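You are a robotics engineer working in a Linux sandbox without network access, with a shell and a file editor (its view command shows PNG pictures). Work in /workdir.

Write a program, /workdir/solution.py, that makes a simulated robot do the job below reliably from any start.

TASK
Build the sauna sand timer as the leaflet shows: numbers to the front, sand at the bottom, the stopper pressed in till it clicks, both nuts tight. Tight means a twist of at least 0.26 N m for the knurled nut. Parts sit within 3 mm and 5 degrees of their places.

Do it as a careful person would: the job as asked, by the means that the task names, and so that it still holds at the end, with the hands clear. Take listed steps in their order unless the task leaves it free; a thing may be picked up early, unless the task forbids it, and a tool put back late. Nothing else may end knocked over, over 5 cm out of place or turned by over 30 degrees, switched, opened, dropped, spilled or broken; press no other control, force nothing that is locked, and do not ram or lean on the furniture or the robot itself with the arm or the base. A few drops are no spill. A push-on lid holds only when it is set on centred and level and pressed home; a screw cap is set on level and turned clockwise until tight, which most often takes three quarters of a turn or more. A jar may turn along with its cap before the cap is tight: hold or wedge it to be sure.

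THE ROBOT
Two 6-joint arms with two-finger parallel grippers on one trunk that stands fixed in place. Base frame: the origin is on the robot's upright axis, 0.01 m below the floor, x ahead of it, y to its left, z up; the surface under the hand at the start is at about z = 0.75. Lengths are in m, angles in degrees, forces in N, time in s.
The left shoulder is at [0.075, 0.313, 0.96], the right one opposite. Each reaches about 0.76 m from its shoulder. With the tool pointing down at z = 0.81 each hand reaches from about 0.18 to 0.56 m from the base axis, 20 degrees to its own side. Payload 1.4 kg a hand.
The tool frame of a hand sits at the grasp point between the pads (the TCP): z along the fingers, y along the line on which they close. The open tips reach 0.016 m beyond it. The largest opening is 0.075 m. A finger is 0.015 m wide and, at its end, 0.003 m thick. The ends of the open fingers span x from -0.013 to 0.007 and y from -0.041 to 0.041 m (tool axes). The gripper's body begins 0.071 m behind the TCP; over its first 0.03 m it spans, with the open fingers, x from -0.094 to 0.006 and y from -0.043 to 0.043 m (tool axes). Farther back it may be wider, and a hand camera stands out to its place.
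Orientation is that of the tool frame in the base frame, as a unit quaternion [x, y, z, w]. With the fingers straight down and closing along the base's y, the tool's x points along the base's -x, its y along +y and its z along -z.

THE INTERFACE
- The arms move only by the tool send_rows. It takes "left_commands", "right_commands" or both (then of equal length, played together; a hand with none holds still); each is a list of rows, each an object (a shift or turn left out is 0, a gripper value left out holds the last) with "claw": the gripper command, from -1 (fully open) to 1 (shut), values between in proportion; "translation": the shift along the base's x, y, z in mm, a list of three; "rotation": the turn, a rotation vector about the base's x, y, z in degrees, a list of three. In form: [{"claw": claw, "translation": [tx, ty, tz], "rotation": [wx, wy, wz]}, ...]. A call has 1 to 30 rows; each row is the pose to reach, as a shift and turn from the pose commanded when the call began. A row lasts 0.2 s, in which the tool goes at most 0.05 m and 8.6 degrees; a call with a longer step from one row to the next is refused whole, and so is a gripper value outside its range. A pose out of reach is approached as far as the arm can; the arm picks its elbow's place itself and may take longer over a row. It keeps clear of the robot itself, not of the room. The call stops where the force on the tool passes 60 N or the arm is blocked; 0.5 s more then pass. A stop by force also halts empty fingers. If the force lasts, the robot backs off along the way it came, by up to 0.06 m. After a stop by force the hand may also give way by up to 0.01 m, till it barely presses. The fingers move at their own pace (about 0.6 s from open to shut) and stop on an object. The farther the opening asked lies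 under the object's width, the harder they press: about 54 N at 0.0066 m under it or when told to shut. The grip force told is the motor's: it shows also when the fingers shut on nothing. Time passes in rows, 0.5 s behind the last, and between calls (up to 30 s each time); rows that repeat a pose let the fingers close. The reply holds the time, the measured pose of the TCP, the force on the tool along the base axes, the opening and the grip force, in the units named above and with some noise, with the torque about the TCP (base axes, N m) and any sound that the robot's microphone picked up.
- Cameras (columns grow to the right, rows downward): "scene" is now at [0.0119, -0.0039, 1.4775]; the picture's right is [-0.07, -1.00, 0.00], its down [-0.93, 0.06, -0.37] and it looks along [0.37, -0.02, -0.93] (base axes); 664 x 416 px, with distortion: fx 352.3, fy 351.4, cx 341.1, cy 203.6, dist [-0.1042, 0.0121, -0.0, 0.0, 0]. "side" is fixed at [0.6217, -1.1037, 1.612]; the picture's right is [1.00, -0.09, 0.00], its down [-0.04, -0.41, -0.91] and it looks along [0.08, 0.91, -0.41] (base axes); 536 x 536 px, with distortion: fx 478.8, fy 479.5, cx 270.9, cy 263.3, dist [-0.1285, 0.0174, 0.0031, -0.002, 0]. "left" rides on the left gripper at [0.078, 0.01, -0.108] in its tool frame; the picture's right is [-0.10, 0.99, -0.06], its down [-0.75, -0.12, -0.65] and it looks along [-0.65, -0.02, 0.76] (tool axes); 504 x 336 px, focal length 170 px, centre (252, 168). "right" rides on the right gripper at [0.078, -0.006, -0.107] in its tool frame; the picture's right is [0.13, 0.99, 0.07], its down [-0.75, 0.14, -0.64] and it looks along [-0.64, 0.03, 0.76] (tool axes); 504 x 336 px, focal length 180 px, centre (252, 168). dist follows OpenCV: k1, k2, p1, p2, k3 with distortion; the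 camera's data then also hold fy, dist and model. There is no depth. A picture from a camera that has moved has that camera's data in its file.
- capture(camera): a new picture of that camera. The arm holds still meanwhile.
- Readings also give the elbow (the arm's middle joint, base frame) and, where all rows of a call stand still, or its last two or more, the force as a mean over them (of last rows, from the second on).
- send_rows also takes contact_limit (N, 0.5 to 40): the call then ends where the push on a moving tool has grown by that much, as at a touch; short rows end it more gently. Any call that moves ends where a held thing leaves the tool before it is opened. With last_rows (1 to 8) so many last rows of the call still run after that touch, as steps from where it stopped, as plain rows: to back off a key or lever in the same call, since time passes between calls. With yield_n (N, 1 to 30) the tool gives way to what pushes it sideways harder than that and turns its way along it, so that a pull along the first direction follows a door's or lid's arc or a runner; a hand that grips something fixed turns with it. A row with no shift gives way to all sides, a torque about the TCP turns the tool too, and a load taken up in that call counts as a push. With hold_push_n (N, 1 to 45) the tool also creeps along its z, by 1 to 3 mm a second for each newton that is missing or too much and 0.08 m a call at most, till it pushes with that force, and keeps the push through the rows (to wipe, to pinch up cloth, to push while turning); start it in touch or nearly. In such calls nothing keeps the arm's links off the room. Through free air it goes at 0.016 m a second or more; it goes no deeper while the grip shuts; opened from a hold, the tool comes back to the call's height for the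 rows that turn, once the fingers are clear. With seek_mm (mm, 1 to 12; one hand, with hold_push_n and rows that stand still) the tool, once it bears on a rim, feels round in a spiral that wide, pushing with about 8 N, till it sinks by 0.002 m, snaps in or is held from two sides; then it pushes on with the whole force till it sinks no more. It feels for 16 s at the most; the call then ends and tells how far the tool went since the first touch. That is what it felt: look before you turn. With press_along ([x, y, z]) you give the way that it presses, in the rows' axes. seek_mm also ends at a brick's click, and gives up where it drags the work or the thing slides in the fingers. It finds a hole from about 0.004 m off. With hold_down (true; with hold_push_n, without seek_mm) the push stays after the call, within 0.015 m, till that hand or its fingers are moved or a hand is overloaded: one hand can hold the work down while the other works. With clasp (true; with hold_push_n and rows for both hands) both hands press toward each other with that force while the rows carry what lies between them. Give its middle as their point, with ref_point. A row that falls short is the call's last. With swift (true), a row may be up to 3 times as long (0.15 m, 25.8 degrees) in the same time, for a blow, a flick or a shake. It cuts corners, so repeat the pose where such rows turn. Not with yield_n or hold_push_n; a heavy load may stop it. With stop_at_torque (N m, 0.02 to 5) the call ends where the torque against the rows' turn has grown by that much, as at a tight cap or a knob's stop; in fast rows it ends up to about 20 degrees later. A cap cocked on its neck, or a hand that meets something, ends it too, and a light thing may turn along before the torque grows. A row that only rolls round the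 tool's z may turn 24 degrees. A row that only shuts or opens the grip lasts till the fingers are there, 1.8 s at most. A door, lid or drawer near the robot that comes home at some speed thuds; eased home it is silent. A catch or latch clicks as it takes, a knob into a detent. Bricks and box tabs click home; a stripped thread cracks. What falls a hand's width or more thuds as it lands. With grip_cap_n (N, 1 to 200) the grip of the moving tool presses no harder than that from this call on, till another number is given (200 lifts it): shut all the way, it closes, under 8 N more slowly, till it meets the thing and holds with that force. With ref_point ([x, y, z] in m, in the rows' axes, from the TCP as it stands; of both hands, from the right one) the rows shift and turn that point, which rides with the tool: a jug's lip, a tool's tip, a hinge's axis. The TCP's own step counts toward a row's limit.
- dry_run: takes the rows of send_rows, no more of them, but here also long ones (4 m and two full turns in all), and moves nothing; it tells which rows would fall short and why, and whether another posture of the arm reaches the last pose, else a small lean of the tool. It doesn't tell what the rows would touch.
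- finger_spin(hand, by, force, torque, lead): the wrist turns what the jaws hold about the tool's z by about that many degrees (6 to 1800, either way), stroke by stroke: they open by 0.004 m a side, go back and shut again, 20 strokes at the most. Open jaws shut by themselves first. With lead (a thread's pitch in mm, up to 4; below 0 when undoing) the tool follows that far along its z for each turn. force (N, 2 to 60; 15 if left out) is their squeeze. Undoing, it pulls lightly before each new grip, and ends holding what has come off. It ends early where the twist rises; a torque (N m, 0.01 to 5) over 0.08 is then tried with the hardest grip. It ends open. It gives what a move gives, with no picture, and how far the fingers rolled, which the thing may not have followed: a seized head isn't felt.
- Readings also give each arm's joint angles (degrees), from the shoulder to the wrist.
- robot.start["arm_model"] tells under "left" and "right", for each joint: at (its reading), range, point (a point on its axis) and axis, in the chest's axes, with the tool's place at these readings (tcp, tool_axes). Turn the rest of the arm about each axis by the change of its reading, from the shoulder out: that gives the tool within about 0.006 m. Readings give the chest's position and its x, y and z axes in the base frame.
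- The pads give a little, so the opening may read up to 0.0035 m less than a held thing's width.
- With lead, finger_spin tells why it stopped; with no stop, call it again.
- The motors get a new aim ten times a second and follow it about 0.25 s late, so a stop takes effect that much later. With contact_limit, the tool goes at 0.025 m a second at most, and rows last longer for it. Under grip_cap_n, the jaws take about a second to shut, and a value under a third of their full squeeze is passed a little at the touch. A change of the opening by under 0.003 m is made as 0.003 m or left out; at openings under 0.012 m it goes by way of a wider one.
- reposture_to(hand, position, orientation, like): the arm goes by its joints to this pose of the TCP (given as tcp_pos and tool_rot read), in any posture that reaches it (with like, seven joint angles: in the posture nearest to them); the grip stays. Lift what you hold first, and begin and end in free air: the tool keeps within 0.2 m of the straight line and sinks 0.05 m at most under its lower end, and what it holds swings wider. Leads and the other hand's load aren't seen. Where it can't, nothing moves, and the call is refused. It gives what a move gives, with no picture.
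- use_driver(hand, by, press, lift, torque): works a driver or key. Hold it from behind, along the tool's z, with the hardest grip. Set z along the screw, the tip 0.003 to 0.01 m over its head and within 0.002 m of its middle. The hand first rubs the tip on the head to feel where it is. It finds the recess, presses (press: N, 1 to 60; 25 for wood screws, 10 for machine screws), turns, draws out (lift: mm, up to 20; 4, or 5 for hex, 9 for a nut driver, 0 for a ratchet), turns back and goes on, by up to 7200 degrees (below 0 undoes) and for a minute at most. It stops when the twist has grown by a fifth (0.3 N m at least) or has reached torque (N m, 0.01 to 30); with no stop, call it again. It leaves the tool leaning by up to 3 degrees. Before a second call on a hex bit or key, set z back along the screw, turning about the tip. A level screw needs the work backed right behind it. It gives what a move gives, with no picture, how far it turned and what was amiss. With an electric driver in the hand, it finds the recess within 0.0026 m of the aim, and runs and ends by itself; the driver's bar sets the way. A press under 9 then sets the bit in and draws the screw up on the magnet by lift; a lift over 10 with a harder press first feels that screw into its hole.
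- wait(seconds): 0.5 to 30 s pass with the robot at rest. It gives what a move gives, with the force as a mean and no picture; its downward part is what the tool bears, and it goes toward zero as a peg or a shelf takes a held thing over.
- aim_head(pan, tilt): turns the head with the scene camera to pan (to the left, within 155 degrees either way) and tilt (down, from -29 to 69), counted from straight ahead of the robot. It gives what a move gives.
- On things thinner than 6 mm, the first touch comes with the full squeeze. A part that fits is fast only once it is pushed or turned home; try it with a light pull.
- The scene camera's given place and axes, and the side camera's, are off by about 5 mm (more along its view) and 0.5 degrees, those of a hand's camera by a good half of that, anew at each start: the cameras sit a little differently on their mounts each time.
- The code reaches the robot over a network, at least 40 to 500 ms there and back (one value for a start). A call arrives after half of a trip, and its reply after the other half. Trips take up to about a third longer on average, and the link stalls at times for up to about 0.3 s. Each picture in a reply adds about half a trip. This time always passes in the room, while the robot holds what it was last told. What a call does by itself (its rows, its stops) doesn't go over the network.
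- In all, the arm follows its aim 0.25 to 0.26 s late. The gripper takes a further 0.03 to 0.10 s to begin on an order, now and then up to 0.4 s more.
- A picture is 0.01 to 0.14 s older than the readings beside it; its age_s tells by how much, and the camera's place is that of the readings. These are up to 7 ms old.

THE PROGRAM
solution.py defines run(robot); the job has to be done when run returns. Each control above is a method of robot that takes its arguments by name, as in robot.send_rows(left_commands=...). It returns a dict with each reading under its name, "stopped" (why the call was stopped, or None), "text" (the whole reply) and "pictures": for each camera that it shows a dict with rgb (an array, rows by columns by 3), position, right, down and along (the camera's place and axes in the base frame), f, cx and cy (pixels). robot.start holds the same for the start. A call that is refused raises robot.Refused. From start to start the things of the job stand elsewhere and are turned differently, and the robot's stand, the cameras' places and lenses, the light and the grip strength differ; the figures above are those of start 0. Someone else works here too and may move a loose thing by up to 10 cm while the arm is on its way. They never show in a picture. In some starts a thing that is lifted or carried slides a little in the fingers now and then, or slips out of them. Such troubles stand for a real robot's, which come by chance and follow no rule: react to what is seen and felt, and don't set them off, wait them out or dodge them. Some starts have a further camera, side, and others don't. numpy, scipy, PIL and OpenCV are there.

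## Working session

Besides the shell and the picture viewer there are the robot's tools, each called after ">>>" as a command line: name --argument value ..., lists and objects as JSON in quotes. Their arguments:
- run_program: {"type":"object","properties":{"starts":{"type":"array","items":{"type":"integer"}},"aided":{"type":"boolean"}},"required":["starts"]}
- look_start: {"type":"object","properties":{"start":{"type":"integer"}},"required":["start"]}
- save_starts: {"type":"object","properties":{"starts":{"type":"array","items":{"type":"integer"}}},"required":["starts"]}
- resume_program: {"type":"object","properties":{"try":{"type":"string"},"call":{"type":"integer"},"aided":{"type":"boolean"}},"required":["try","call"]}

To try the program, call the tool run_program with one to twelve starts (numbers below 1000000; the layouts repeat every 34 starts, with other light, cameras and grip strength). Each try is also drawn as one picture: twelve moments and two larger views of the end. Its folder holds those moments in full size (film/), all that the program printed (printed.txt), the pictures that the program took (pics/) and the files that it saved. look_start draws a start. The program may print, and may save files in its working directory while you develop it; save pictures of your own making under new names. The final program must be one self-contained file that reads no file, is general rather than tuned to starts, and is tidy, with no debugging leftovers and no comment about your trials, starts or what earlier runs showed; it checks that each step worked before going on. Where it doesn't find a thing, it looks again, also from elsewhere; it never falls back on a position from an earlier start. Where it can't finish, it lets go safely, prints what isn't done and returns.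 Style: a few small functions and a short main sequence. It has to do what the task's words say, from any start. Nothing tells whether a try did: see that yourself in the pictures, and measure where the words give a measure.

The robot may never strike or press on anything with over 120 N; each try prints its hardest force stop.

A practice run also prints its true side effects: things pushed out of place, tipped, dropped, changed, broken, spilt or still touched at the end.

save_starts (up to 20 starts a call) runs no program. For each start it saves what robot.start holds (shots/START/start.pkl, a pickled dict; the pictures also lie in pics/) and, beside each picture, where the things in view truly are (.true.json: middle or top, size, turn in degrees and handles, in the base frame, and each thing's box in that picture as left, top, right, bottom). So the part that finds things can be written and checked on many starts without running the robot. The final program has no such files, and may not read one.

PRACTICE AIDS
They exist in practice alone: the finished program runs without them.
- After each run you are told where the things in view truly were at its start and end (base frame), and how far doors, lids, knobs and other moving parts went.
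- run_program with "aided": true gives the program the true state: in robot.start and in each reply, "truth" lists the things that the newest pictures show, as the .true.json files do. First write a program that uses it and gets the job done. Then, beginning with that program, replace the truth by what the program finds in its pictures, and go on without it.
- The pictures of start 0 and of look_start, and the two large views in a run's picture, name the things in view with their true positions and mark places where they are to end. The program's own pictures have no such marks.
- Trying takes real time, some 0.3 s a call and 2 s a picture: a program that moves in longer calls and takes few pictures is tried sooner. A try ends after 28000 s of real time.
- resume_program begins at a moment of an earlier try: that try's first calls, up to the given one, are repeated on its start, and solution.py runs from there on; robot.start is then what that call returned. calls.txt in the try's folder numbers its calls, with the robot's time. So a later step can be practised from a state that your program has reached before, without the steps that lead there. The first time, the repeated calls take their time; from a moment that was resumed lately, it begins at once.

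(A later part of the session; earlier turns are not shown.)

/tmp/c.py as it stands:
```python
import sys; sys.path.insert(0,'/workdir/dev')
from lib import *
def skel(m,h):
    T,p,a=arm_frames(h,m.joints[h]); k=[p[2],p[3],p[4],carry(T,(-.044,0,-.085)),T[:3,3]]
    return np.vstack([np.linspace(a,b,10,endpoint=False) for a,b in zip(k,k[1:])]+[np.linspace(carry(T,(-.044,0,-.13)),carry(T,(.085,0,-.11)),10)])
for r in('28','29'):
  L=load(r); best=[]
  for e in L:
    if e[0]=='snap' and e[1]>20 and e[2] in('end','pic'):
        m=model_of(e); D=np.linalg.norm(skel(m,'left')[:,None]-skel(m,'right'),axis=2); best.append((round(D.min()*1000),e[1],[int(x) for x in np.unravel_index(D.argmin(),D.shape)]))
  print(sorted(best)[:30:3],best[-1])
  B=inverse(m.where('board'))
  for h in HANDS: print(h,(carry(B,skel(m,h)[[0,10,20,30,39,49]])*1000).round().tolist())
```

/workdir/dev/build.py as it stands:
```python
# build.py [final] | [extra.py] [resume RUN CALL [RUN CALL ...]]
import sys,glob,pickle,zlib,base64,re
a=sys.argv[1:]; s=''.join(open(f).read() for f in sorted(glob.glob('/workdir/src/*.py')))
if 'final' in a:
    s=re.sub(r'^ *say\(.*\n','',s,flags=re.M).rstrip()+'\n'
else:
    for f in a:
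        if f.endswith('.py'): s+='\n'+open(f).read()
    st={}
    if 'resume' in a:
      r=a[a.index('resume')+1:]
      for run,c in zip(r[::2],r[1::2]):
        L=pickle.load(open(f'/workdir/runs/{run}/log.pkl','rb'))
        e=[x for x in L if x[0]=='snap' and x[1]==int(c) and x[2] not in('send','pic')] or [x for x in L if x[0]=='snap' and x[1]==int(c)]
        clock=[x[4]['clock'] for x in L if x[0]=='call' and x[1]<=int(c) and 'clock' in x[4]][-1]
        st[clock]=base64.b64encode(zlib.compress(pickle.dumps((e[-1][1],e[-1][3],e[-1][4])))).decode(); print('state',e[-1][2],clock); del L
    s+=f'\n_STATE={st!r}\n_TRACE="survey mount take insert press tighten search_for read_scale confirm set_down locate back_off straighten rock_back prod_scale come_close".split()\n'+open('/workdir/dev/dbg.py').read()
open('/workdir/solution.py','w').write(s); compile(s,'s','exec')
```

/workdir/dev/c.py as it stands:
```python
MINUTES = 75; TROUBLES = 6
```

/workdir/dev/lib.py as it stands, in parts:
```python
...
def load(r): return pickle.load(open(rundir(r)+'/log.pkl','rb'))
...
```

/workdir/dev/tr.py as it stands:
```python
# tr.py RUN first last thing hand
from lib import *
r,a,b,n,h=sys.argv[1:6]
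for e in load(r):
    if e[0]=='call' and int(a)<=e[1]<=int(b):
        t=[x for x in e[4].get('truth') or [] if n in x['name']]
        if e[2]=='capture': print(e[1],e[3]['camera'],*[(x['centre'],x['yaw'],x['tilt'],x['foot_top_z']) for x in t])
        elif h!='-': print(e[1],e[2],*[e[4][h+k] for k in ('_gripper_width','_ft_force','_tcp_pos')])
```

```bash
cd /workdir/dev; grep -v "settle\|trial\|confirm" ../runs/061_start114/log.txt | cut -c1-150 | head -40; python build.py c.py; df -h /workdir | tail -1
```

```text
[553] > mount nut 1 0.0 min
[553] > mount washer 2 0.0 min
[553] > come_close washer 2
[556] TRUE scale [0.565, 0.066, 0.817] 1
[556] sight washer 2 0.08 0.08 3.43 3.39
[556] > back_off
[560] > mount washer 2 0.2 min
[566] > search_for washer 2
[578] > locate washer 2
[578] < locate washer 2 True
[578] > take washer 2
[578] grip washer 2 right 0.79 0.79 23.53 42.0
[583] sight washer 2 0.67 0.66 17.31 17.1
[586] sight washer 2 0.59 0.54 10.57 9.73
[588] width 23.53 21.7 16.9
[591] TRUE scale [0.565, 0.066, 0.817] 0
[591] held (-1.2 1.2 -1.3) (-0.3 0.8 0.4) at (4.9 10.7 25.8)
[591] sight washer 2 0.4 0.41 8.63 8.56
[591] sight washer 2 0.4 0.45 8.63 9.23
[591] spin 0.99
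[591] > insert washer 2
[592] view 1.6
[598] held (-1.3 -0.1 -1.2) (-0.6 0.6 0.6) at (1.8 -1.3 19.9)
[598] sight washer 2 0.45 0.43 16.23 14.71
[598] sight washer 2 0.45 0.45 16.23 15.7
[602] held (-1.2 -0.1 -1.3) (-0.6 0.5 0.7) at (-0.6 -0.8 16.1)
[602] sight washer 2 0.43 0.4 15.43 13.86
[602] sight washer 2 0.43 0.3 15.43 11.83
[603] tap (0.0 0.0 0.0) (0.9 1.6 3.6) (0.0 -0.3 0.1) (0.3 -0.3 0.9)
[604]    lower (2.4 2.2 7.1) 13.55 (0.4 -0.2 0.8)
[605]    lower (3.6 3.2 7.5) 16.86 (1.2 1.3 1.4)
[606]    lower (4.7 3.8 7.3) 19.57 (-0.2 0.1 2.8)
[607] tap (-0.4 0.4 0.0) (1.3 2.5 3.9) (0.4 -0.3 -0.2) (1.1 0.3 0.5)
[608]    lower (3.0 3.5 7.4) 13.98 (2.0 0.5 2.1)
[609] tap (0.1 -0.8 0.0) (0.8 -0.6 1.0) (0.0 -0.2 -0.2) (0.0 -0.5 0.2)
[610]    lower (0.3 -0.7 0.3) 7.1 (0.4 -0.3 1.0)
[615] sight washer 2 0.54 0.55 25.71 26.6
[615] placed True (55.7 -3.4 134.2) (-0.2 -0.1) base (-0.5 32.7 -0.0)
[615] > come_close washer 2
[618] sight washer 2 0.71 0.72 21.47 21.82
/dev/vda        252G   11G   71G  13% /
```

>>> run_program --starts '[37,213,226,206]' --aided true

```text
start 37: the program ran to its end; ended at 2276 s after 946 calls; force stops 0; side effects: none; picture: runs/062_start37/film.png
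truly, at the start (base frame, m): minute scale middle [0.596, 0.372, 0.811], turned 86.0 degrees; sand glass middle [0.591, 0.27, 0.815], turned 57.0 degrees; spindle middle [0.476, 0.381, 0.806], turned 88.0 degrees; spindle middle [0.443, 0.274, 0.806], turned 76.0 degrees; timer crossbar middle [0.566, -0.108, 0.774], turned -57.0 degrees; timer washer middle [0.483, -0.123, 0.769], turned 92.0 degrees; timer washer middle [0.479, -0.189, 0.769], turned 62.0 degrees; rubber stopper middle [0.456, -0.002, 0.77], turned -92.0 degrees; knurled nut middle [0.414, -0.134, 0.768], turned -28.0 degrees; knurled nut middle [0.397, -0.17, 0.768], turned 163.0 degrees
truly, at the end (base frame, m): minute scale middle [0.545, 0.096, 0.816], turned -94.0 degrees; sand glass middle [0.525, 0.097, 0.821], turned 76.0 degrees; spindle middle [0.528, 0.15, 0.825], turned 43.0 degrees; spindle middle [0.52, 0.046, 0.825], turned 33.0 degrees; timer crossbar middle [0.524, 0.098, 0.877], turned -94.0 degrees; timer washer middle [0.527, 0.149, 0.886], turned 110.0 degrees; timer washer middle [0.521, 0.045, 0.886], turned 58.0 degrees; rubber stopper middle [0.524, 0.098, 0.887], turned -152.0 degrees; knurled nut middle [0.521, 0.045, 0.896], turned 124.0 degrees; knurled nut middle [0.528, 0.149, 0.896], turned 19.0 degrees
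The sand timer is built.

start 213: the program ran to its end; ended at 1791 s after 886 calls; force stops 0; side effects: none; picture: runs/062_start213/film.png
truly, at the start (base frame, m): minute scale middle [0.556, 0.349, 0.812], turned 99.0 degrees; sand glass middle [0.572, 0.246, 0.816], turned -147.0 degrees; spindle middle [0.412, 0.338, 0.807], turned 20.0 degrees; spindle middle [0.443, 0.21, 0.807], turned -105.0 degrees; timer crossbar middle [0.649, -0.185, 0.774], turned -101.0 degrees; timer washer middle [0.552, -0.171, 0.769], turned -74.0 degrees; timer washer middle [0.564, -0.236, 0.769], turned -86.0 degrees; rubber stopper middle [0.507, -0.102, 0.77], turned 179.0 degrees; knurled nut middle [0.475, -0.154, 0.768], turned -72.0 degrees; knurled nut middle [0.473, -0.254, 0.768], turned -176.0 degrees
truly, at the end (base frame, m): minute scale middle [0.566, 0.061, 0.817], turned -82.0 degrees; sand glass middle [0.545, 0.059, 0.822], turned -150.0 degrees; spindle middle [0.536, 0.111, 0.826], turned -6.0 degrees; spindle middle [0.552, 0.006, 0.826], turned -130.0 degrees; timer crossbar middle [0.544, 0.059, 0.88], turned -81.0 degrees; timer washer middle [0.536, 0.111, 0.888], turned -44.0 degrees; timer washer middle [0.554, 0.006, 0.889], turned -50.0 degrees; rubber stopper middle [0.544, 0.059, 0.89], turned -168.0 degrees; knurled nut middle [0.536, 0.111, 0.899], turned 14.0 degrees; knurled nut middle [0.553, 0.006, 0.899], turned -108.0 degrees
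Crossbar: the crossbar is no longer there.
The sand timer is built.

start 226: the program ran to its end; ended at 2625 s after 1123 calls; force stops 0; side effects: none; picture: runs/062_start226/film.png
truly, at the start (base frame, m): minute scale middle [0.669, 0.215, 0.807], turned 83.0 degrees; sand glass middle [0.656, 0.106, 0.812], turned 65.0 degrees; spindle middle [0.521, 0.244, 0.802], turned 66.0 degrees; spindle middle [0.51, 0.146, 0.802], turned -67.0 degrees; timer crossbar middle [0.595, -0.316, 0.767], turned 59.0 degrees; timer washer middle [0.517, -0.308, 0.762], turned 68.0 degrees; timer washer middle [0.508, -0.38, 0.762], turned -96.0 degrees; rubber stopper middle [0.479, -0.175, 0.764], turned -176.0 degrees; knurled nut middle [0.455, -0.287, 0.761], turned -112.0 degrees; knurled nut middle [0.436, -0.361, 0.761], turned -130.0 degrees
truly, at the end (base frame, m): minute scale middle [0.583, -0.081, 0.813], turned -95.0 degrees; sand glass middle [0.561, -0.079, 0.818], turned 37.0 degrees; spindle middle [0.565, -0.023, 0.822], turned 32.0 degrees; spindle middle [0.555, -0.134, 0.822], turned -173.0 degrees; timer crossbar middle [0.56, -0.078, 0.879], turned 85.0 degrees; timer washer middle [0.565, -0.023, 0.888], turned 91.0 degrees; timer washer middle [0.556, -0.134, 0.888], turned -67.0 degrees; rubber stopper middle [0.56, -0.078, 0.89], turned -158.0 degrees; knurled nut middle [0.565, -0.023, 0.899], turned -39.0 degrees; knurled nut middle [0.556, -0.134, 0.899], turned -58.0 degrees
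Spindle 1: the spindle 1 is not in its place.
The sand timer is built.

start 206: the program ran to its end; ended at 1452 s after 687 calls; force stops 0; side effects: none; picture: runs/062_start206/film.png
truly, at the start (base frame, m): minute scale middle [0.422, 0.519, 0.803], turned -79.0 degrees; sand glass middle [0.464, 0.411, 0.81], turned 4.0 degrees; spindle middle [0.296, 0.501, 0.8], turned 12.0 degrees; spindle middle [0.345, 0.381, 0.8], turned 168.0 degrees; timer crossbar middle [0.528, -0.027, 0.766], turned -86.0 degrees; timer washer middle [0.455, -0.018, 0.761], turned 104.0 degrees; timer washer middle [0.465, -0.085, 0.761], turned 102.0 degrees; rubber stopper middle [0.387, 0.086, 0.763], turned 26.0 degrees; knurled nut middle [0.345, -0.029, 0.76], turned 109.0 degrees; knurled nut middle [0.364, -0.093, 0.76], turned -21.0 degrees; timer base middle [0.443, 0.219, 0.823], turned -80.0 degrees; sand timer kit board middle [0.412, 0.213, 0.76], turned -80.0 degrees
truly, at the end (base frame, m): minute scale middle [0.464, 0.222, 0.811], turned -79.0 degrees; sand glass middle [0.44, 0.218, 0.816], turned -4.0 degrees; spindle middle [0.431, 0.271, 0.82], turned -46.0 degrees; spindle middle [0.45, 0.163, 0.82], turned 134.0 degrees; timer crossbar middle [0.44, 0.218, 0.875], turned -80.0 degrees; timer washer middle [0.431, 0.271, 0.884], turned 148.0 degrees; timer washer middle [0.45, 0.164, 0.884], turned 131.0 degrees; rubber stopper middle [0.44, 0.218, 0.886], turned 38.0 degrees; knurled nut middle [0.431, 0.271, 0.895], turned 57.0 degrees; knurled nut middle [0.45, 0.164, 0.895], turned -91.0 degrees; timer base middle [0.443, 0.218, 0.823], turned -80.0 degrees; sand timer kit board middle [0.412, 0.213, 0.76], turned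 -80.0 degrees
Crossbar: stopped in row 6 (left hand): the held thing left the tool; the commanded pose is now the measured one.
Scale: the scale can't be seen in its slot.
The sand timer is built.
```

```bash
cd /workdir/runs; ls 062_start37; cat ../dev/brief.sh; for s in 37 213 226 206; do echo == $s; grep -v "TEXT.*torque" 062_start$s/log.txt | grep "min$\|SHIFTED\|TEXT\|! \|wound\|STUCK\|\] lean " | grep -v "SHIFTED scale\|! mount" | cut -c1-110 | tr '\n' ';' | sed 's/ min;/;/g; s/> mount //g'; echo; grep -c " tap " 062_start$s/log.txt; grep STRAYED 062_start$s/log.txt | awk '{if ($4>$3+0.06) print}'; done
```

```text
calls.txt
film
film.png
log.pkl
log.txt
pics
printed.txt
solution.py
for s in "$@"; do d=$(ls -d /workdir/runs/*_start$s | tail -1); echo == $d; python3 - $d/log.txt <<'P'
import sys,re
out=[];taps=0
for l in open(sys.argv[1]):
    l=l.rstrip(); b=l.split('] ',1)[-1].strip()
    if re.match(r'> (mount|tighten|straighten|press)',b): out.append('\n'+l.replace('> ','').replace(' min','m'))
    elif b.startswith('grip'): w=b.split(); out.append(f'{w[-5][0]}{w[-4]}/{float(w[-1]):.0f}')
    elif b.startswith('tap'): out.append('t')
    elif b.startswith('turned') and '(' not in b.split()[1]: out.append('.')
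    elif b.startswith('SHIFTED'): out.append('SH'+re.search(r'\(.*?\)',b)[0])
    elif b.startswith('placed'): out.append(b.split(' base')[0][7:])
    elif b.startswith('TRUE'): out.append('TRUE'+b.split()[-1])
    elif b.startswith('lean '): out.append('L'+b.split()[1])
    elif b.startswith('press '): out.append(b.split()[1])
    elif re.match(r'!|TEXT|STUCK|missing|wound|stroke|Traceback|\w*Error|> (rock|prod|search|set_down)|cpu|marks|view 0',b): out.append(l[:110])
print(' '.join(out).replace('t t','tt').replace('t t','tt').replace('. .','..').replace('. .','..'))
P
done
== 37
[16] scale 0.5;[23] spindle 1 0.8;[137] > straighten scale 5.7;[140] lean -0.37 0.73;[140] glass 5.8;[178] spindle 1 7.5;[210] STUCK 104.58 (-1.0 0.6 2.5);[215] STUCK 104.87 (-0.4 1.3 3.7);[229] spindle 2 10.3;[269] crossbar 12.0;[341] stopper 15.3;[390] TEXT ['heard: snap'];[392] washer 1 17.8;[431] washer 2 19.3;[444] SHIFTED washer 2 (0.1 -1.2 -0.1) (0.2 -0.1 0.1);[525] nut 1 25.8;[569] washer 2 28.1;[572] nut 1 28.2;[572] > tighten nut 1 28.2;[722] wound 18 True 0.42 0.05 138.57;[724] washer 2 41.7;[727] nut 2 41.8;[771] > tighten nut 2 43.7;[939] wound 22 True 0.42 0.07 138.35;[941] scale 54.5;[941] > straighten scale 54.5;[945] lean -0.41 0.76;
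29
== 213
[16] scale 0.5;[24] spindle 1 0.7;[133] > straighten scale 4.5;[137] lean 1.39 0.65;[137] glass 4.6;[179] spindle 1 6.3;[213] STUCK 95.16 (-0.2 0.0 4.3);[218] STUCK 94.68 (1.0 -0.9 1.6);[232] spindle 2 8.9;[264] STUCK 106.59 (-1.6 1.2 8.3);[278] crossbar 11.1;[321] ! take crossbar the crossbar is no longer there;[323] crossbar 13.0;[370] stopper 14.8;[418] TEXT ['heard: snap'];[420] washer 1 16.7;[428] SHIFTED washer 1 (-0.6 -1.9 -0.2) (0.4 -0.9 0.0);[456] washer 2 18.0;[497] nut 1 19.6;[541] washer 2 21.6;[544] nut 1 21.6;[544] > tighten nut 1 21.6;[678] wound 17 True 0.46 0.05 138.65;[680] washer 2 31.4;[684] nut 2 31.6;[725] > tighten nut 2 33.2;[879] wound 21 True 0.56 0.06 138.73;[881] scale 41.7;[881] > straighten scale 41.7;[885] lean -1.05 0.85;
13
== 226
[16] scale 0.5;[24] spindle 1 0.8;[116] ! insert spindle 1 the spindle 1 is not in its place;[120] spindle 1 6.0;[316] > straighten scale 15.8;[319] lean -1.62 0.61;[319] glass 15.8;[356] spindle 1 17.6;[401] spindle 2 19.9;[420] SHIFTED spindle 2 (0.0 -5.5 -0.3) (0.7 0.1 0.3);[457] crossbar 22.6;[495] stopper 24.2;[504] SHIFTED stopper (-7.3 7.6 0.1) (-0.1 -0.0 -0.7);[549] TEXT ['heard: snap'];[551] washer 1 26.9;[593] washer 2 28.9;[603] SHIFTED washer 2 (0.8 -3.5 -0.3) (0.1 0.0 0.1);[689] nut 1 36.0;[732] washer 2 37.8;[735] nut 1 37.9;[735] > tighten nut 1 37.9;[891] wound 19 False 0.36 0.05 138.76;[906] wound 20 True 0.35 0.05 138.83;[908] washer 2 50.5;[912] nut 2 50.6;[919] SHIFTED nut 2 (-6.1 -0.8 -0.2) (-0.0 -0.1 1.6);[952] > tighten nut 2 52.3;[1070] wound 15 False 0.34 0.04 138.95;[1085] wound 16 True 0.37 0.04 138.86;[1087] scale 59.8;[1087] > straighten scale 59.8;[1090] lean 4.64 0.6;[1102] lean 5.03 0.83;[1105] lean 5.05 0.81;[1108] lean 3.62 0.84;[1111] lean 2.03 0.82;[1114] lean 1.83 0.81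;[1117] lean -0.05 0.86;[1122] lean -0.0 0.73;
62
[382] STRAYED 0.42 0.73 (6.7 10.5 -2.4)
[382] STRAYED 0.49 0.71 (19.7 11.8 -0.2)
[410] STRAYED 0.49 0.87 (25.3 10.1 1.0)
[415] STRAYED 0.47 0.75 (25.8 5.3 3.1)
[437] STRAYED 0.51 0.68 (17.8 10.0 0.7)
[482] STRAYED 0.59 0.71 (19.1 12.8 -2.1)
[504] STRAYED 0.59 0.68 (5.0 12.4 2.5)
== 206
[17] scale 0.5;[61] > straighten scale 2.0;[64] lean -1.43 0.7;[64] glass 2.0;[103] spindle 1 3.5;[135] STUCK 111.24 (-0.3 0.1 4.9);[140] STUCK 111.07 (-0.6 0.3 4.7);[145] STUCK 111.16 (0.6 -0.2 3.3);[160] spindle 2 6.2;[200] crossbar 7.7;[220] TEXT ['stopped in row 6 (left hand): the held thing left the tool; the commanded pose is now the measure;[220] ! insert crossbar stopped in row 6 (left hand): the held thing left the tool; the commanded pose is now ;[221] crossbar 8.5;[270] stopper 10.4;[321] TEXT ['heard: snap'];[323] washer 1 12.6;[361] washer 2 13.8;[407] nut 1 15.6;[452] washer 2 17.5;[455] nut 1 17.6;[455] > tighten nut 1 17.6;[535] wound 9 True 0.38 0.04 138.58;[537] washer 2 23.7;[541] nut 2 23.8;[583] > tighten nut 2 25.5;[664] wound 9 True 0.41 0.05 139.14;[666] scale 31.2;[666] > straighten scale 31.2;[671] lean 4.15 0.81;[682] lean 5.54 nan;[682] ! prod_scale the scale can't be seen in its slot;[682] ! straighten scale the scale can't be seen in its slot;[683] scale 31.8;[683] > straighten scale 31.8;[686] lean 1.36 0.79;
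13
```

```bash
cd /workdir/dev; export OMP_NUM_THREADS=1; cat > x13.py <<'EOF'
from lib import *
L=load(sys.argv[1]); last={}
for e in L:
    if e[0]=='call' and e[2]=='capture':
        for t in e[4].get('truth') or []:
            if t['name'] in sys.argv[2:] and last.get(t['name'])!=(t['centre'],t['yaw'],t['tilt']):
                if t['name'] not in last or np.abs(np.subtract(t['centre'],last[t['name']][0])).max()>.0015 or abs(t['yaw']-last[t['name']][1])>1: print(e[1],t['name'],t['centre'],t['yaw'],t['tilt']); last[t['name']]=(t['centre'],t['yaw'],t['tilt'])
EOF
python x13.py 062_start226 "timer base" "sand timer kit board"; sed -n '/^\[24\]/,/^\[200\]/p' ../runs/062_start226/log.txt | grep -v "settle\|trial\|confirm\|sight\|lower" | cut -c1-130 | head -75; grep STRAYED ../runs/062_start226/log.txt | head -20
```

```text
6 timer base [0.577, -0.075, 0.825] -97.0 0
6 sand timer kit board [0.544, -0.072, 0.761] -97.0 0
374 sand timer kit board [0.542, -0.073, 0.761] -96.0 0
374 timer base [0.574, -0.076, 0.825] -96.0 0
381 timer base [0.563, -0.079, 0.825] -95.0 0
381 sand timer kit board [0.53, -0.077, 0.761] -95.0 0
[24] SHIFTED scale (0.9 -1.8 -0.2) (-3.1 2.2 8.7)
[24] marks [34] 0
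[24] > mount spindle 1 0.8 min
[27] > take spindle 1
[27] grip spindle 1 left 0.99 0.99 20.89 50.0
[37] width 20.89 20.0 24.5
[40] held (-0.1 -0.0 0.5) (-0.1 0.2 0.1) at (-23.6 -11.3 27.9)
[40] spin 1.0
[40] > insert spindle 1
[41] view 3.62
[47] held (-0.0 0.1 0.3) (-0.2 0.2 0.3) at (-0.8 -0.8 40.4)
[51] held (-0.1 0.1 0.1) (-0.3 0.2 0.3) at (0.2 -1.4 34.3)
[52] tap (0.0 0.0 0.0) (1.6 -0.8 2.5) (-0.2 -0.4 -0.2) (-0.8 0.5 2.4)
[53] tap (-0.4 0.4 0.0) (-0.0 0.9 2.7) (0.0 -0.1 -0.0) (-0.7 0.1 2.7)
[54] tap (0.1 -0.8 0.0) (0.0 -0.4 2.4) (0.1 -0.1 0.0) (0.0 0.2 3.4)
[55] tap (0.6 0.8 0.0) (1.4 1.3 2.3) (0.1 -0.1 0.1) (-0.9 0.0 2.9)
[56] tap (-1.1 -0.2 0.0) (-0.5 -0.2 2.4) (-0.1 -0.2 0.2) (-0.6 0.9 3.0)
[57] tap (1.0 -0.7 0.0) (1.5 -0.3 2.3) (0.1 -0.1 0.0) (-0.7 0.6 3.0)
[61] held (0.8 -0.1 -0.7) (-0.2 0.9 0.3) at (-0.7 -1.0 38.8)
[62] tap (-0.0 0.0 0.0) (0.8 -0.4 2.4) (-0.1 -0.2 0.1) (0.1 -0.8 3.2)
[63] tap (-0.3 -0.5 0.0) (0.9 -0.7 2.4) (0.0 -0.3 0.3) (0.4 0.0 1.9)
[65] tap (0.7 0.3 0.0) (1.6 -0.6 2.3) (-0.2 -0.2 -0.1) (0.0 0.7 2.1)
[66] tap (-0.9 0.4 0.0) (0.1 -0.6 2.0) (-0.3 -0.1 0.1) (-1.0 0.1 2.8)
[67] tap (0.5 -1.0 0.0) (1.0 -0.8 1.9) (-0.1 -0.3 0.1) (-1.4 0.5 2.4)
[69] tap (0.4 1.2 0.0) (1.1 1.4 2.0) (-0.1 -0.2 -0.2) (-0.6 1.1 1.6)
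[74] held (3.0 -0.1 -3.2) (-0.3 3.0 0.3) at (-1.5 -4.3 35.6)
[75] tap (-0.0 -0.0 0.0) (1.4 -0.9 2.7) (-0.3 -0.5 -0.3) (-0.3 0.1 4.0)
[76] tap (0.7 -0.2 0.0) (0.8 -0.0 2.6) (0.1 0.1 0.0) (-0.7 0.2 2.5)
[77] tap (-0.6 0.8 0.0) (0.5 0.8 2.5) (-0.1 -0.2 -0.0) (-0.6 0.3 2.4)
[78] tap (-0.2 -1.2 0.0) (0.8 -1.3 2.7) (-0.1 -0.1 -0.0) (-0.5 0.6 1.2)
[80] tap (1.1 0.9 0.0) (2.4 -0.3 2.4) (-0.3 -0.3 -0.2) (-0.9 0.4 3.1)
[81] tap (-1.6 0.1 0.0) (-1.0 -0.1 2.7) (-0.2 -0.1 0.1) (-0.1 0.2 2.7)
[85] held (5.6 -0.4 -5.4) (-0.0 4.9 0.1) at (-0.7 -4.2 39.9)
[86] tap (0.0 -0.0 0.0) (1.8 -0.6 2.3) (-0.3 -0.4 -0.2) (-0.3 0.0 2.3)
[87] tap (-0.0 0.8 0.0) (0.5 0.6 2.4) (-0.2 -0.2 -0.2) (-0.9 1.0 2.4)
[88] tap (-0.8 -0.9 0.0) (-0.9 -1.5 2.4) (-0.3 -0.0 -0.0) (-0.1 0.4 1.7)
[90] tap (1.5 0.2 0.0) (2.4 -0.7 2.3) (-0.3 -0.0 -0.1) (0.2 0.3 2.2)
[91] tap (-1.4 1.0 0.0) (-0.3 0.2 2.3) (-0.1 -0.0 -0.2) (-1.1 0.5 2.5)
[92] tap (0.4 -1.9 0.0) (0.8 -2.6 2.3) (-0.3 -0.1 -0.1) (0.1 -0.3 1.7)
[97] held (8.8 -0.4 -10.0) (0.0 7.9 0.1) at (-0.7 -6.0 35.5)
[98] tap (0.0 0.0 0.0) (1.5 0.0 3.1) (0.2 -0.2 0.0) (-0.4 0.2 1.9)
[100] tap (-1.0 -0.3 0.0) (0.7 -0.7 3.1) (0.0 -0.4 -0.1) (0.2 0.4 1.4)
[102] tap (1.3 -0.6 0.0) (2.5 -1.4 2.8) (-0.1 -0.1 0.0) (-1.9 0.4 1.6)
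[105] tap (-0.7 1.6 0.0) (-1.1 1.6 -0.0) (-0.0 0.3 -0.1) (0.1 -0.3 0.4)
[113] > come_close spindle 1
[116] placed False (-190.0 -50.0 -0.0) (0.0 0.0) base (0.5 35.6 0.0)
[116] ! insert spindle 1 the spindle 1 is not in its place
[116] ! mount spindle 1 the spindle 1 is not in its place
[116] > back_off
[120] > mount spindle 1 6.0 min
[125] > search_for spindle 1
[135] > locate spindle 1
[135] < locate spindle 1 True
[135] > take spindle 1
[135] grip spindle 1 left 0.27 0.0 20.78 -0.0
[145] width 20.78 18.8 24.8
[148] held (-0.6 -0.6 1.0) (0.0 -0.3 -0.2) at (-70.2 -109.1 38.2)
[148] spin 0.0
[148] > set_down spindle 1
[148] spot (-143.3 -65.0 10.5) -120.0 (0.9 -0.5 0.0)
[153] held (-0.3 -0.4 0.2) (0.0 0.2 -0.5) at (42.1 -18.2 48.8)
[157] held (-0.5 -0.6 0.8) (0.0 0.2 -0.6) at (44.0 -15.3 20.1)
[162] rests (-143.6 -63.8 10.5) (49.5 -28.8)
[166] > take spindle 1
[166] grip spindle 1 left 0.77 0.77 20.86 18.0
[176] width 20.86 18.8 24.5
[179] held (-0.8 -0.7 2.2) (0.1 -0.8 -0.3) at (42.0 -18.5 34.6)
[179] spin 1.0
[179] > insert spindle 1
[181] view 3.54
[187] held (-0.8 -1.0 1.8) (0.3 -0.0 -0.4) at (-1.1 -3.6 37.4)
[191] held (-0.7 -1.1 1.3) (0.2 0.2 -0.5) at (0.5 -0.1 34.1)
[192] tap (0.0 0.0 0.0) (0.7 -0.0 2.6) (0.1 -0.1 0.1) (0.0 0.8 0.0)
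[201] placed True (-189.3 -48.1 -0.2) (0.1 0.3) base (-0.8 34.1 0.0)
[201] > take scale
[382] STRAYED 0.42 0.73 (6.7 10.5 -2.4)
[382] STRAYED 0.49 0.71 (19.7 11.8 -0.2)
[410] STRAYED 0.49 0.87 (25.3 10.1 1.0)
[415] STRAYED 0.47 0.75 (25.8 5.3 3.1)
[437] STRAYED 0.51 0.68 (17.8 10.0 0.7)
[482] STRAYED 0.59 0.71 (19.1 12.8 -2.1)
[504] STRAYED 0.59 0.64 (4.9 9.5 1.9)
[504] STRAYED 0.59 0.68 (5.0 12.4 2.5)
```

```bash
cd /workdir/dev; export OMP_NUM_THREADS=1; for r in ../runs/05[89]*/log.txt ../runs/06*/log.txt; do awk -v r=$r '/mount spindle 1/ && !d {on=1} on&&/ tap /{n++; t=$0} on&&/lower/{l=$0} on&&/placed/{print r, n, t, "|", $0; on=0; d=1}' $r | grep -e "(-1[89]" | cut -c9-200; done; sed -n '/^\[356\]/,/^\[401\]/p' ../runs/062_start226/log.txt | grep -v "trial\|confirm" | cut -c1-130; python tr.py 062_start226 362 382 "spindle" left | cut -c1-170
```

```text
058_start25/log.txt 2 [53] tap (-0.4 0.4 0.0) (2.7 -0.3 0.5) (0.1 -0.7 -0.2) (0.3 -1.0 0.6) | [61] placed True (-190.1 -49.9 0.2) (-0.1 -0.2) base (0.2 31.3 -0.0)
058_start37/log.txt 1 [51] tap (0.0 0.0 0.0) (0.3 -0.3 -0.5) (-0.1 0.1 0.2) (0.0 1.1 0.5) | [59] placed True (-189.6 -49.7 0.4) (0.2 0.1) base (0.0 31.3 0.0)
058_start43/log.txt 1 [50] tap (0.0 0.0 0.0) (0.3 -0.1 0.2) (0.2 0.2 0.1) (0.3 1.0 1.3) | [58] placed True (-189.8 -49.9 0.2) (-0.1 -0.1) base (0.0 31.8 0.0)
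058_start56/log.txt 1 [51] tap (0.0 0.0 0.0) (-0.1 0.1 -1.0) (0.2 0.0 0.2) (-0.1 1.0 0.8) | [59] placed True (-189.9 -49.4 0.2) (0.0 0.0) base (0.1 32.8 0.0)
059_start114/log.txt 1 [50] tap (0.0 0.0 0.0) (0.3 0.1 -0.4) (0.1 -0.1 -0.1) (-0.1 0.4 0.2) | [58] placed True (-190.2 -50.2 0.1) (-0.1 -0.1) base (-0.1 32.6 0.0)
059_start17/log.txt 2 [56] tap (-0.4 0.4 0.0) (1.2 -0.2 2.7) (-0.3 -0.4 0.1) (0.0 0.5 1.6) | [64] placed True (-189.8 -49.9 0.4) (0.0 -0.2) base (0.2 31.5 -0.0)
059_start23/log.txt 1 [51] tap (0.0 0.0 0.0) (0.3 0.1 2.1) (-0.0 0.1 0.0) (0.2 -0.9 0.9) | [59] placed True (-189.9 -49.4 0.3) (-0.0 -0.0) base (0.1 31.6 -0.0)
059_start37/log.txt 3 [52] tap (0.1 -0.8 0.0) (0.1 -0.8 0.0) (-0.2 0.1 -0.1) (0.1 0.1 1.6) | [60] placed True (-189.6 -49.9 0.5) (0.1 -0.1) base (-0.1 31.2 -0.0)
060_start114/log.txt 1 [52] tap (0.0 0.0 0.0) (0.0 -0.4 0.2) (-0.1 0.2 -0.0) (0.6 0.7 1.0) | [60] placed True (-189.8 -49.6 0.1) (-0.0 0.1) base (-0.0 32.9 -0.0)
062_start213/log.txt 1 [51] tap (0.0 0.0 0.0) (0.6 0.5 -0.5) (-0.1 -0.2 -0.0) (0.2 1.0 0.3) | [60] placed True (-190.1 -49.6 -0.0) (0.0 -0.1) base (-0.0 31.4 -0.0)
062_start226/log.txt 28 [105] tap (-0.7 1.6 0.0) (-1.1 1.6 -0.0) (-0.0 0.3 -0.1) (0.1 -0.3 0.4) | [116] placed False (-190.0 -50.0 -0.0) (0.0 0.0) base (0.5 35.6 0.0)
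062_start37/log.txt 1 [51] tap (0.0 0.0 0.0) (0.5 -0.1 -0.3) (-0.1 0.0 0.0) (0.5 0.4 1.6) | [59] placed True (-190.0 -50.0 0.6) (0.0 -0.1) base (-0.1 31.0 -0.0)
[356] sight glass 0.42 0.42 63.07 62.99
[356] placed True (0.1 -4.3 9.3) (0.1 -1.4) base (0.1 34.4 0.0)
[356] > mount spindle 1 17.6 min
[361] > take spindle 1
[361] grip spindle 1 right 0.96 0.96 20.87 42.0
[366] sight spindle 1 0.77 0.76 65.71 64.63
[367]    settle (0.6 0.1 2.1) 0.0 0.3 (-0.0 0.3 -0.3 0.4 -0.2 0.1)
[369] sight spindle 1 0.83 0.84 67.93 68.34
[370]    settle (0.5 -0.3 0.4) 0.0 0.7 (0.0 0.2 -0.1 0.2 -0.2 0.0)
[371] width 20.87 20.0 23.4
[374] TRUE scale [0.594, -0.078, 0.813] 0
[374] held (-2.9 -0.6 1.4) (0.1 -0.8 -0.2) at (-239.9 -83.4 -15.0)
[374] sight spindle 1 0.63 0.71 44.94 49.61
[374] sight spindle 1 0.63 0.7 44.94 49.81
[374] spin 0.99
[374] > insert spindle 1
[376] view 3.6
[379]    settle (-0.7 -0.6 -1.1) 0.0 1.0 (0.0 -0.2 0.2 -0.3 -0.0 0.0)
[381] TRUE scale [0.581, -0.081, 0.813] 3
[382] STRAYED 0.42 0.73 (6.7 10.5 -2.4)
[382] STRAYED 0.49 0.71 (19.7 11.8 -0.2)
[382] held (-8.1 -0.4 9.3) (0.0 -6.6 -0.1) at (-8.6 18.7 131.3)
[382] sight spindle 1 0.48 0.52 51.17 56.26
[382] sight spindle 1 0.48 0.52 51.17 56.41
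[383]    settle (-1.1 -1.2 -1.8) 0.0 -0.1 (0.0 -0.2 0.1 -0.4 0.1 0.5)
[386] held (-9.4 -0.4 10.5) (0.2 -7.2 -0.1) at (-1.2 1.9 130.1)
[386] sight spindle 1 0.64 0.65 68.6 68.96
[386] sight spindle 1 0.64 0.65 68.6 69.41
[387] tap (0.0 0.0 0.0) (0.7 2.2 1.1) (0.4 -0.3 -0.1) (1.1 0.0 1.7)
[388]    lower (3.1 3.0 122.0) 10.85 (-0.3 0.5 3.9)
[389] tap (-0.4 0.4 0.0) (0.1 1.4 -0.6) (0.4 -0.1 -0.3) (-0.5 -0.2 0.8)
[390]    lower (0.2 2.2 118.3) 6.64 (0.8 0.5 -0.2)
[391]    lower (-0.4 2.3 108.5) 6.03 (0.3 -0.8 0.8)
[392]    lower (0.4 2.2 83.5) 8.06 (1.0 -0.3 0.8)
[393]    lower (0.2 2.0 56.7) 8.36 (0.1 0.2 0.1)
[394]    lower (-0.3 1.4 29.1) 7.84 (0.2 -0.2 -0.1)
[395]    lower (0.4 1.1 2.7) 8.44 (-0.1 0.1 1.2)
[396]    lower (0.3 1.1 -0.4) 8.04 (-0.7 0.4 1.0)
[400] TRUE scale [0.579, -0.081, 0.813] 5
362 send_rows 0.0412 [1.9, 0.5, 0.5] [0.3144, 0.5361, 1.0036]
363 send_rows 0.0412 [1.4, 0.4, 0.7] [0.3144, 0.5361, 1.0036]
364 send_rows 0.0412 [1.5, 0.4, 1.0] [0.3144, 0.5361, 1.0036]
365 wait 0.0412 [1.9, 0.8, -1.2] [0.3144, 0.5361, 1.0036]
366 right ([0.522, 0.244, 0.802], 66.0, 0, [0.752, 0.852]) ([0.517, 0.123, 0.802], -177.0, 180, [0.752, 0.852])
367 send_rows 0.0412 [1.8, 1.1, 0.6] [0.3144, 0.5361, 1.0036]
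368 wait 0.0412 [2.0, 0.0, 0.2] [0.3144, 0.5361, 1.0036]
369 right ([0.522, 0.244, 0.802], 66.0, 0, [0.752, 0.852]) ([0.517, 0.123, 0.802], -177.0, 180, [0.752, 0.852])
370 send_rows 0.0412 [1.0, 1.5, 0.2] [0.3144, 0.5361, 1.0036]
371 send_rows 0.0412 [1.9, 0.4, 0.4] [0.3144, 0.5361, 1.0036]
372 send_rows 0.0412 [0.9, 0.7, 1.2] [0.3144, 0.5361, 1.0036]
373 wait 0.0412 [0.6, 0.7, 0.2] [0.3144, 0.5361, 1.0036]
374 right ([0.516, 0.243, 0.802], 67.0, 0, [0.752, 0.852]) ([0.512, 0.12, 0.806], -166.0, 177, [0.755, 0.856])
375 send_rows 0.0412 [1.2, 1.4, 1.1] [0.3144, 0.5361, 1.0036]
376 send_rows 0.0412 [1.8, 0.1, -0.2] [0.3144, 0.5361, 1.0036]
377 send_rows 0.0412 [0.4, 0.3, 1.4] [0.4905, -0.0096, 0.9867]
378 send_rows 0.0412 [-1.1, 0.2, 0.3] [0.4836, -0.0224, 0.9862]
379 send_rows 0.0412 [0.0, -0.2, 0.0] [0.4836, -0.0223, 0.9862]
380 wait 0.0412 [0.0, 0.3, 0.8] [0.4836, -0.0223, 0.9862]
381 right ([0.495, 0.238, 0.802], 69.0, 0, [0.752, 0.852]) ([0.571, -0.129, 0.956], -179.0, 173, [0.905, 1.007])
382 left ([0.495, 0.238, 0.802], 69.0, 0, [0.752, 0.852]) ([0.571, -0.129, 0.956], -179.0, 173, [0.905, 1.007])
```

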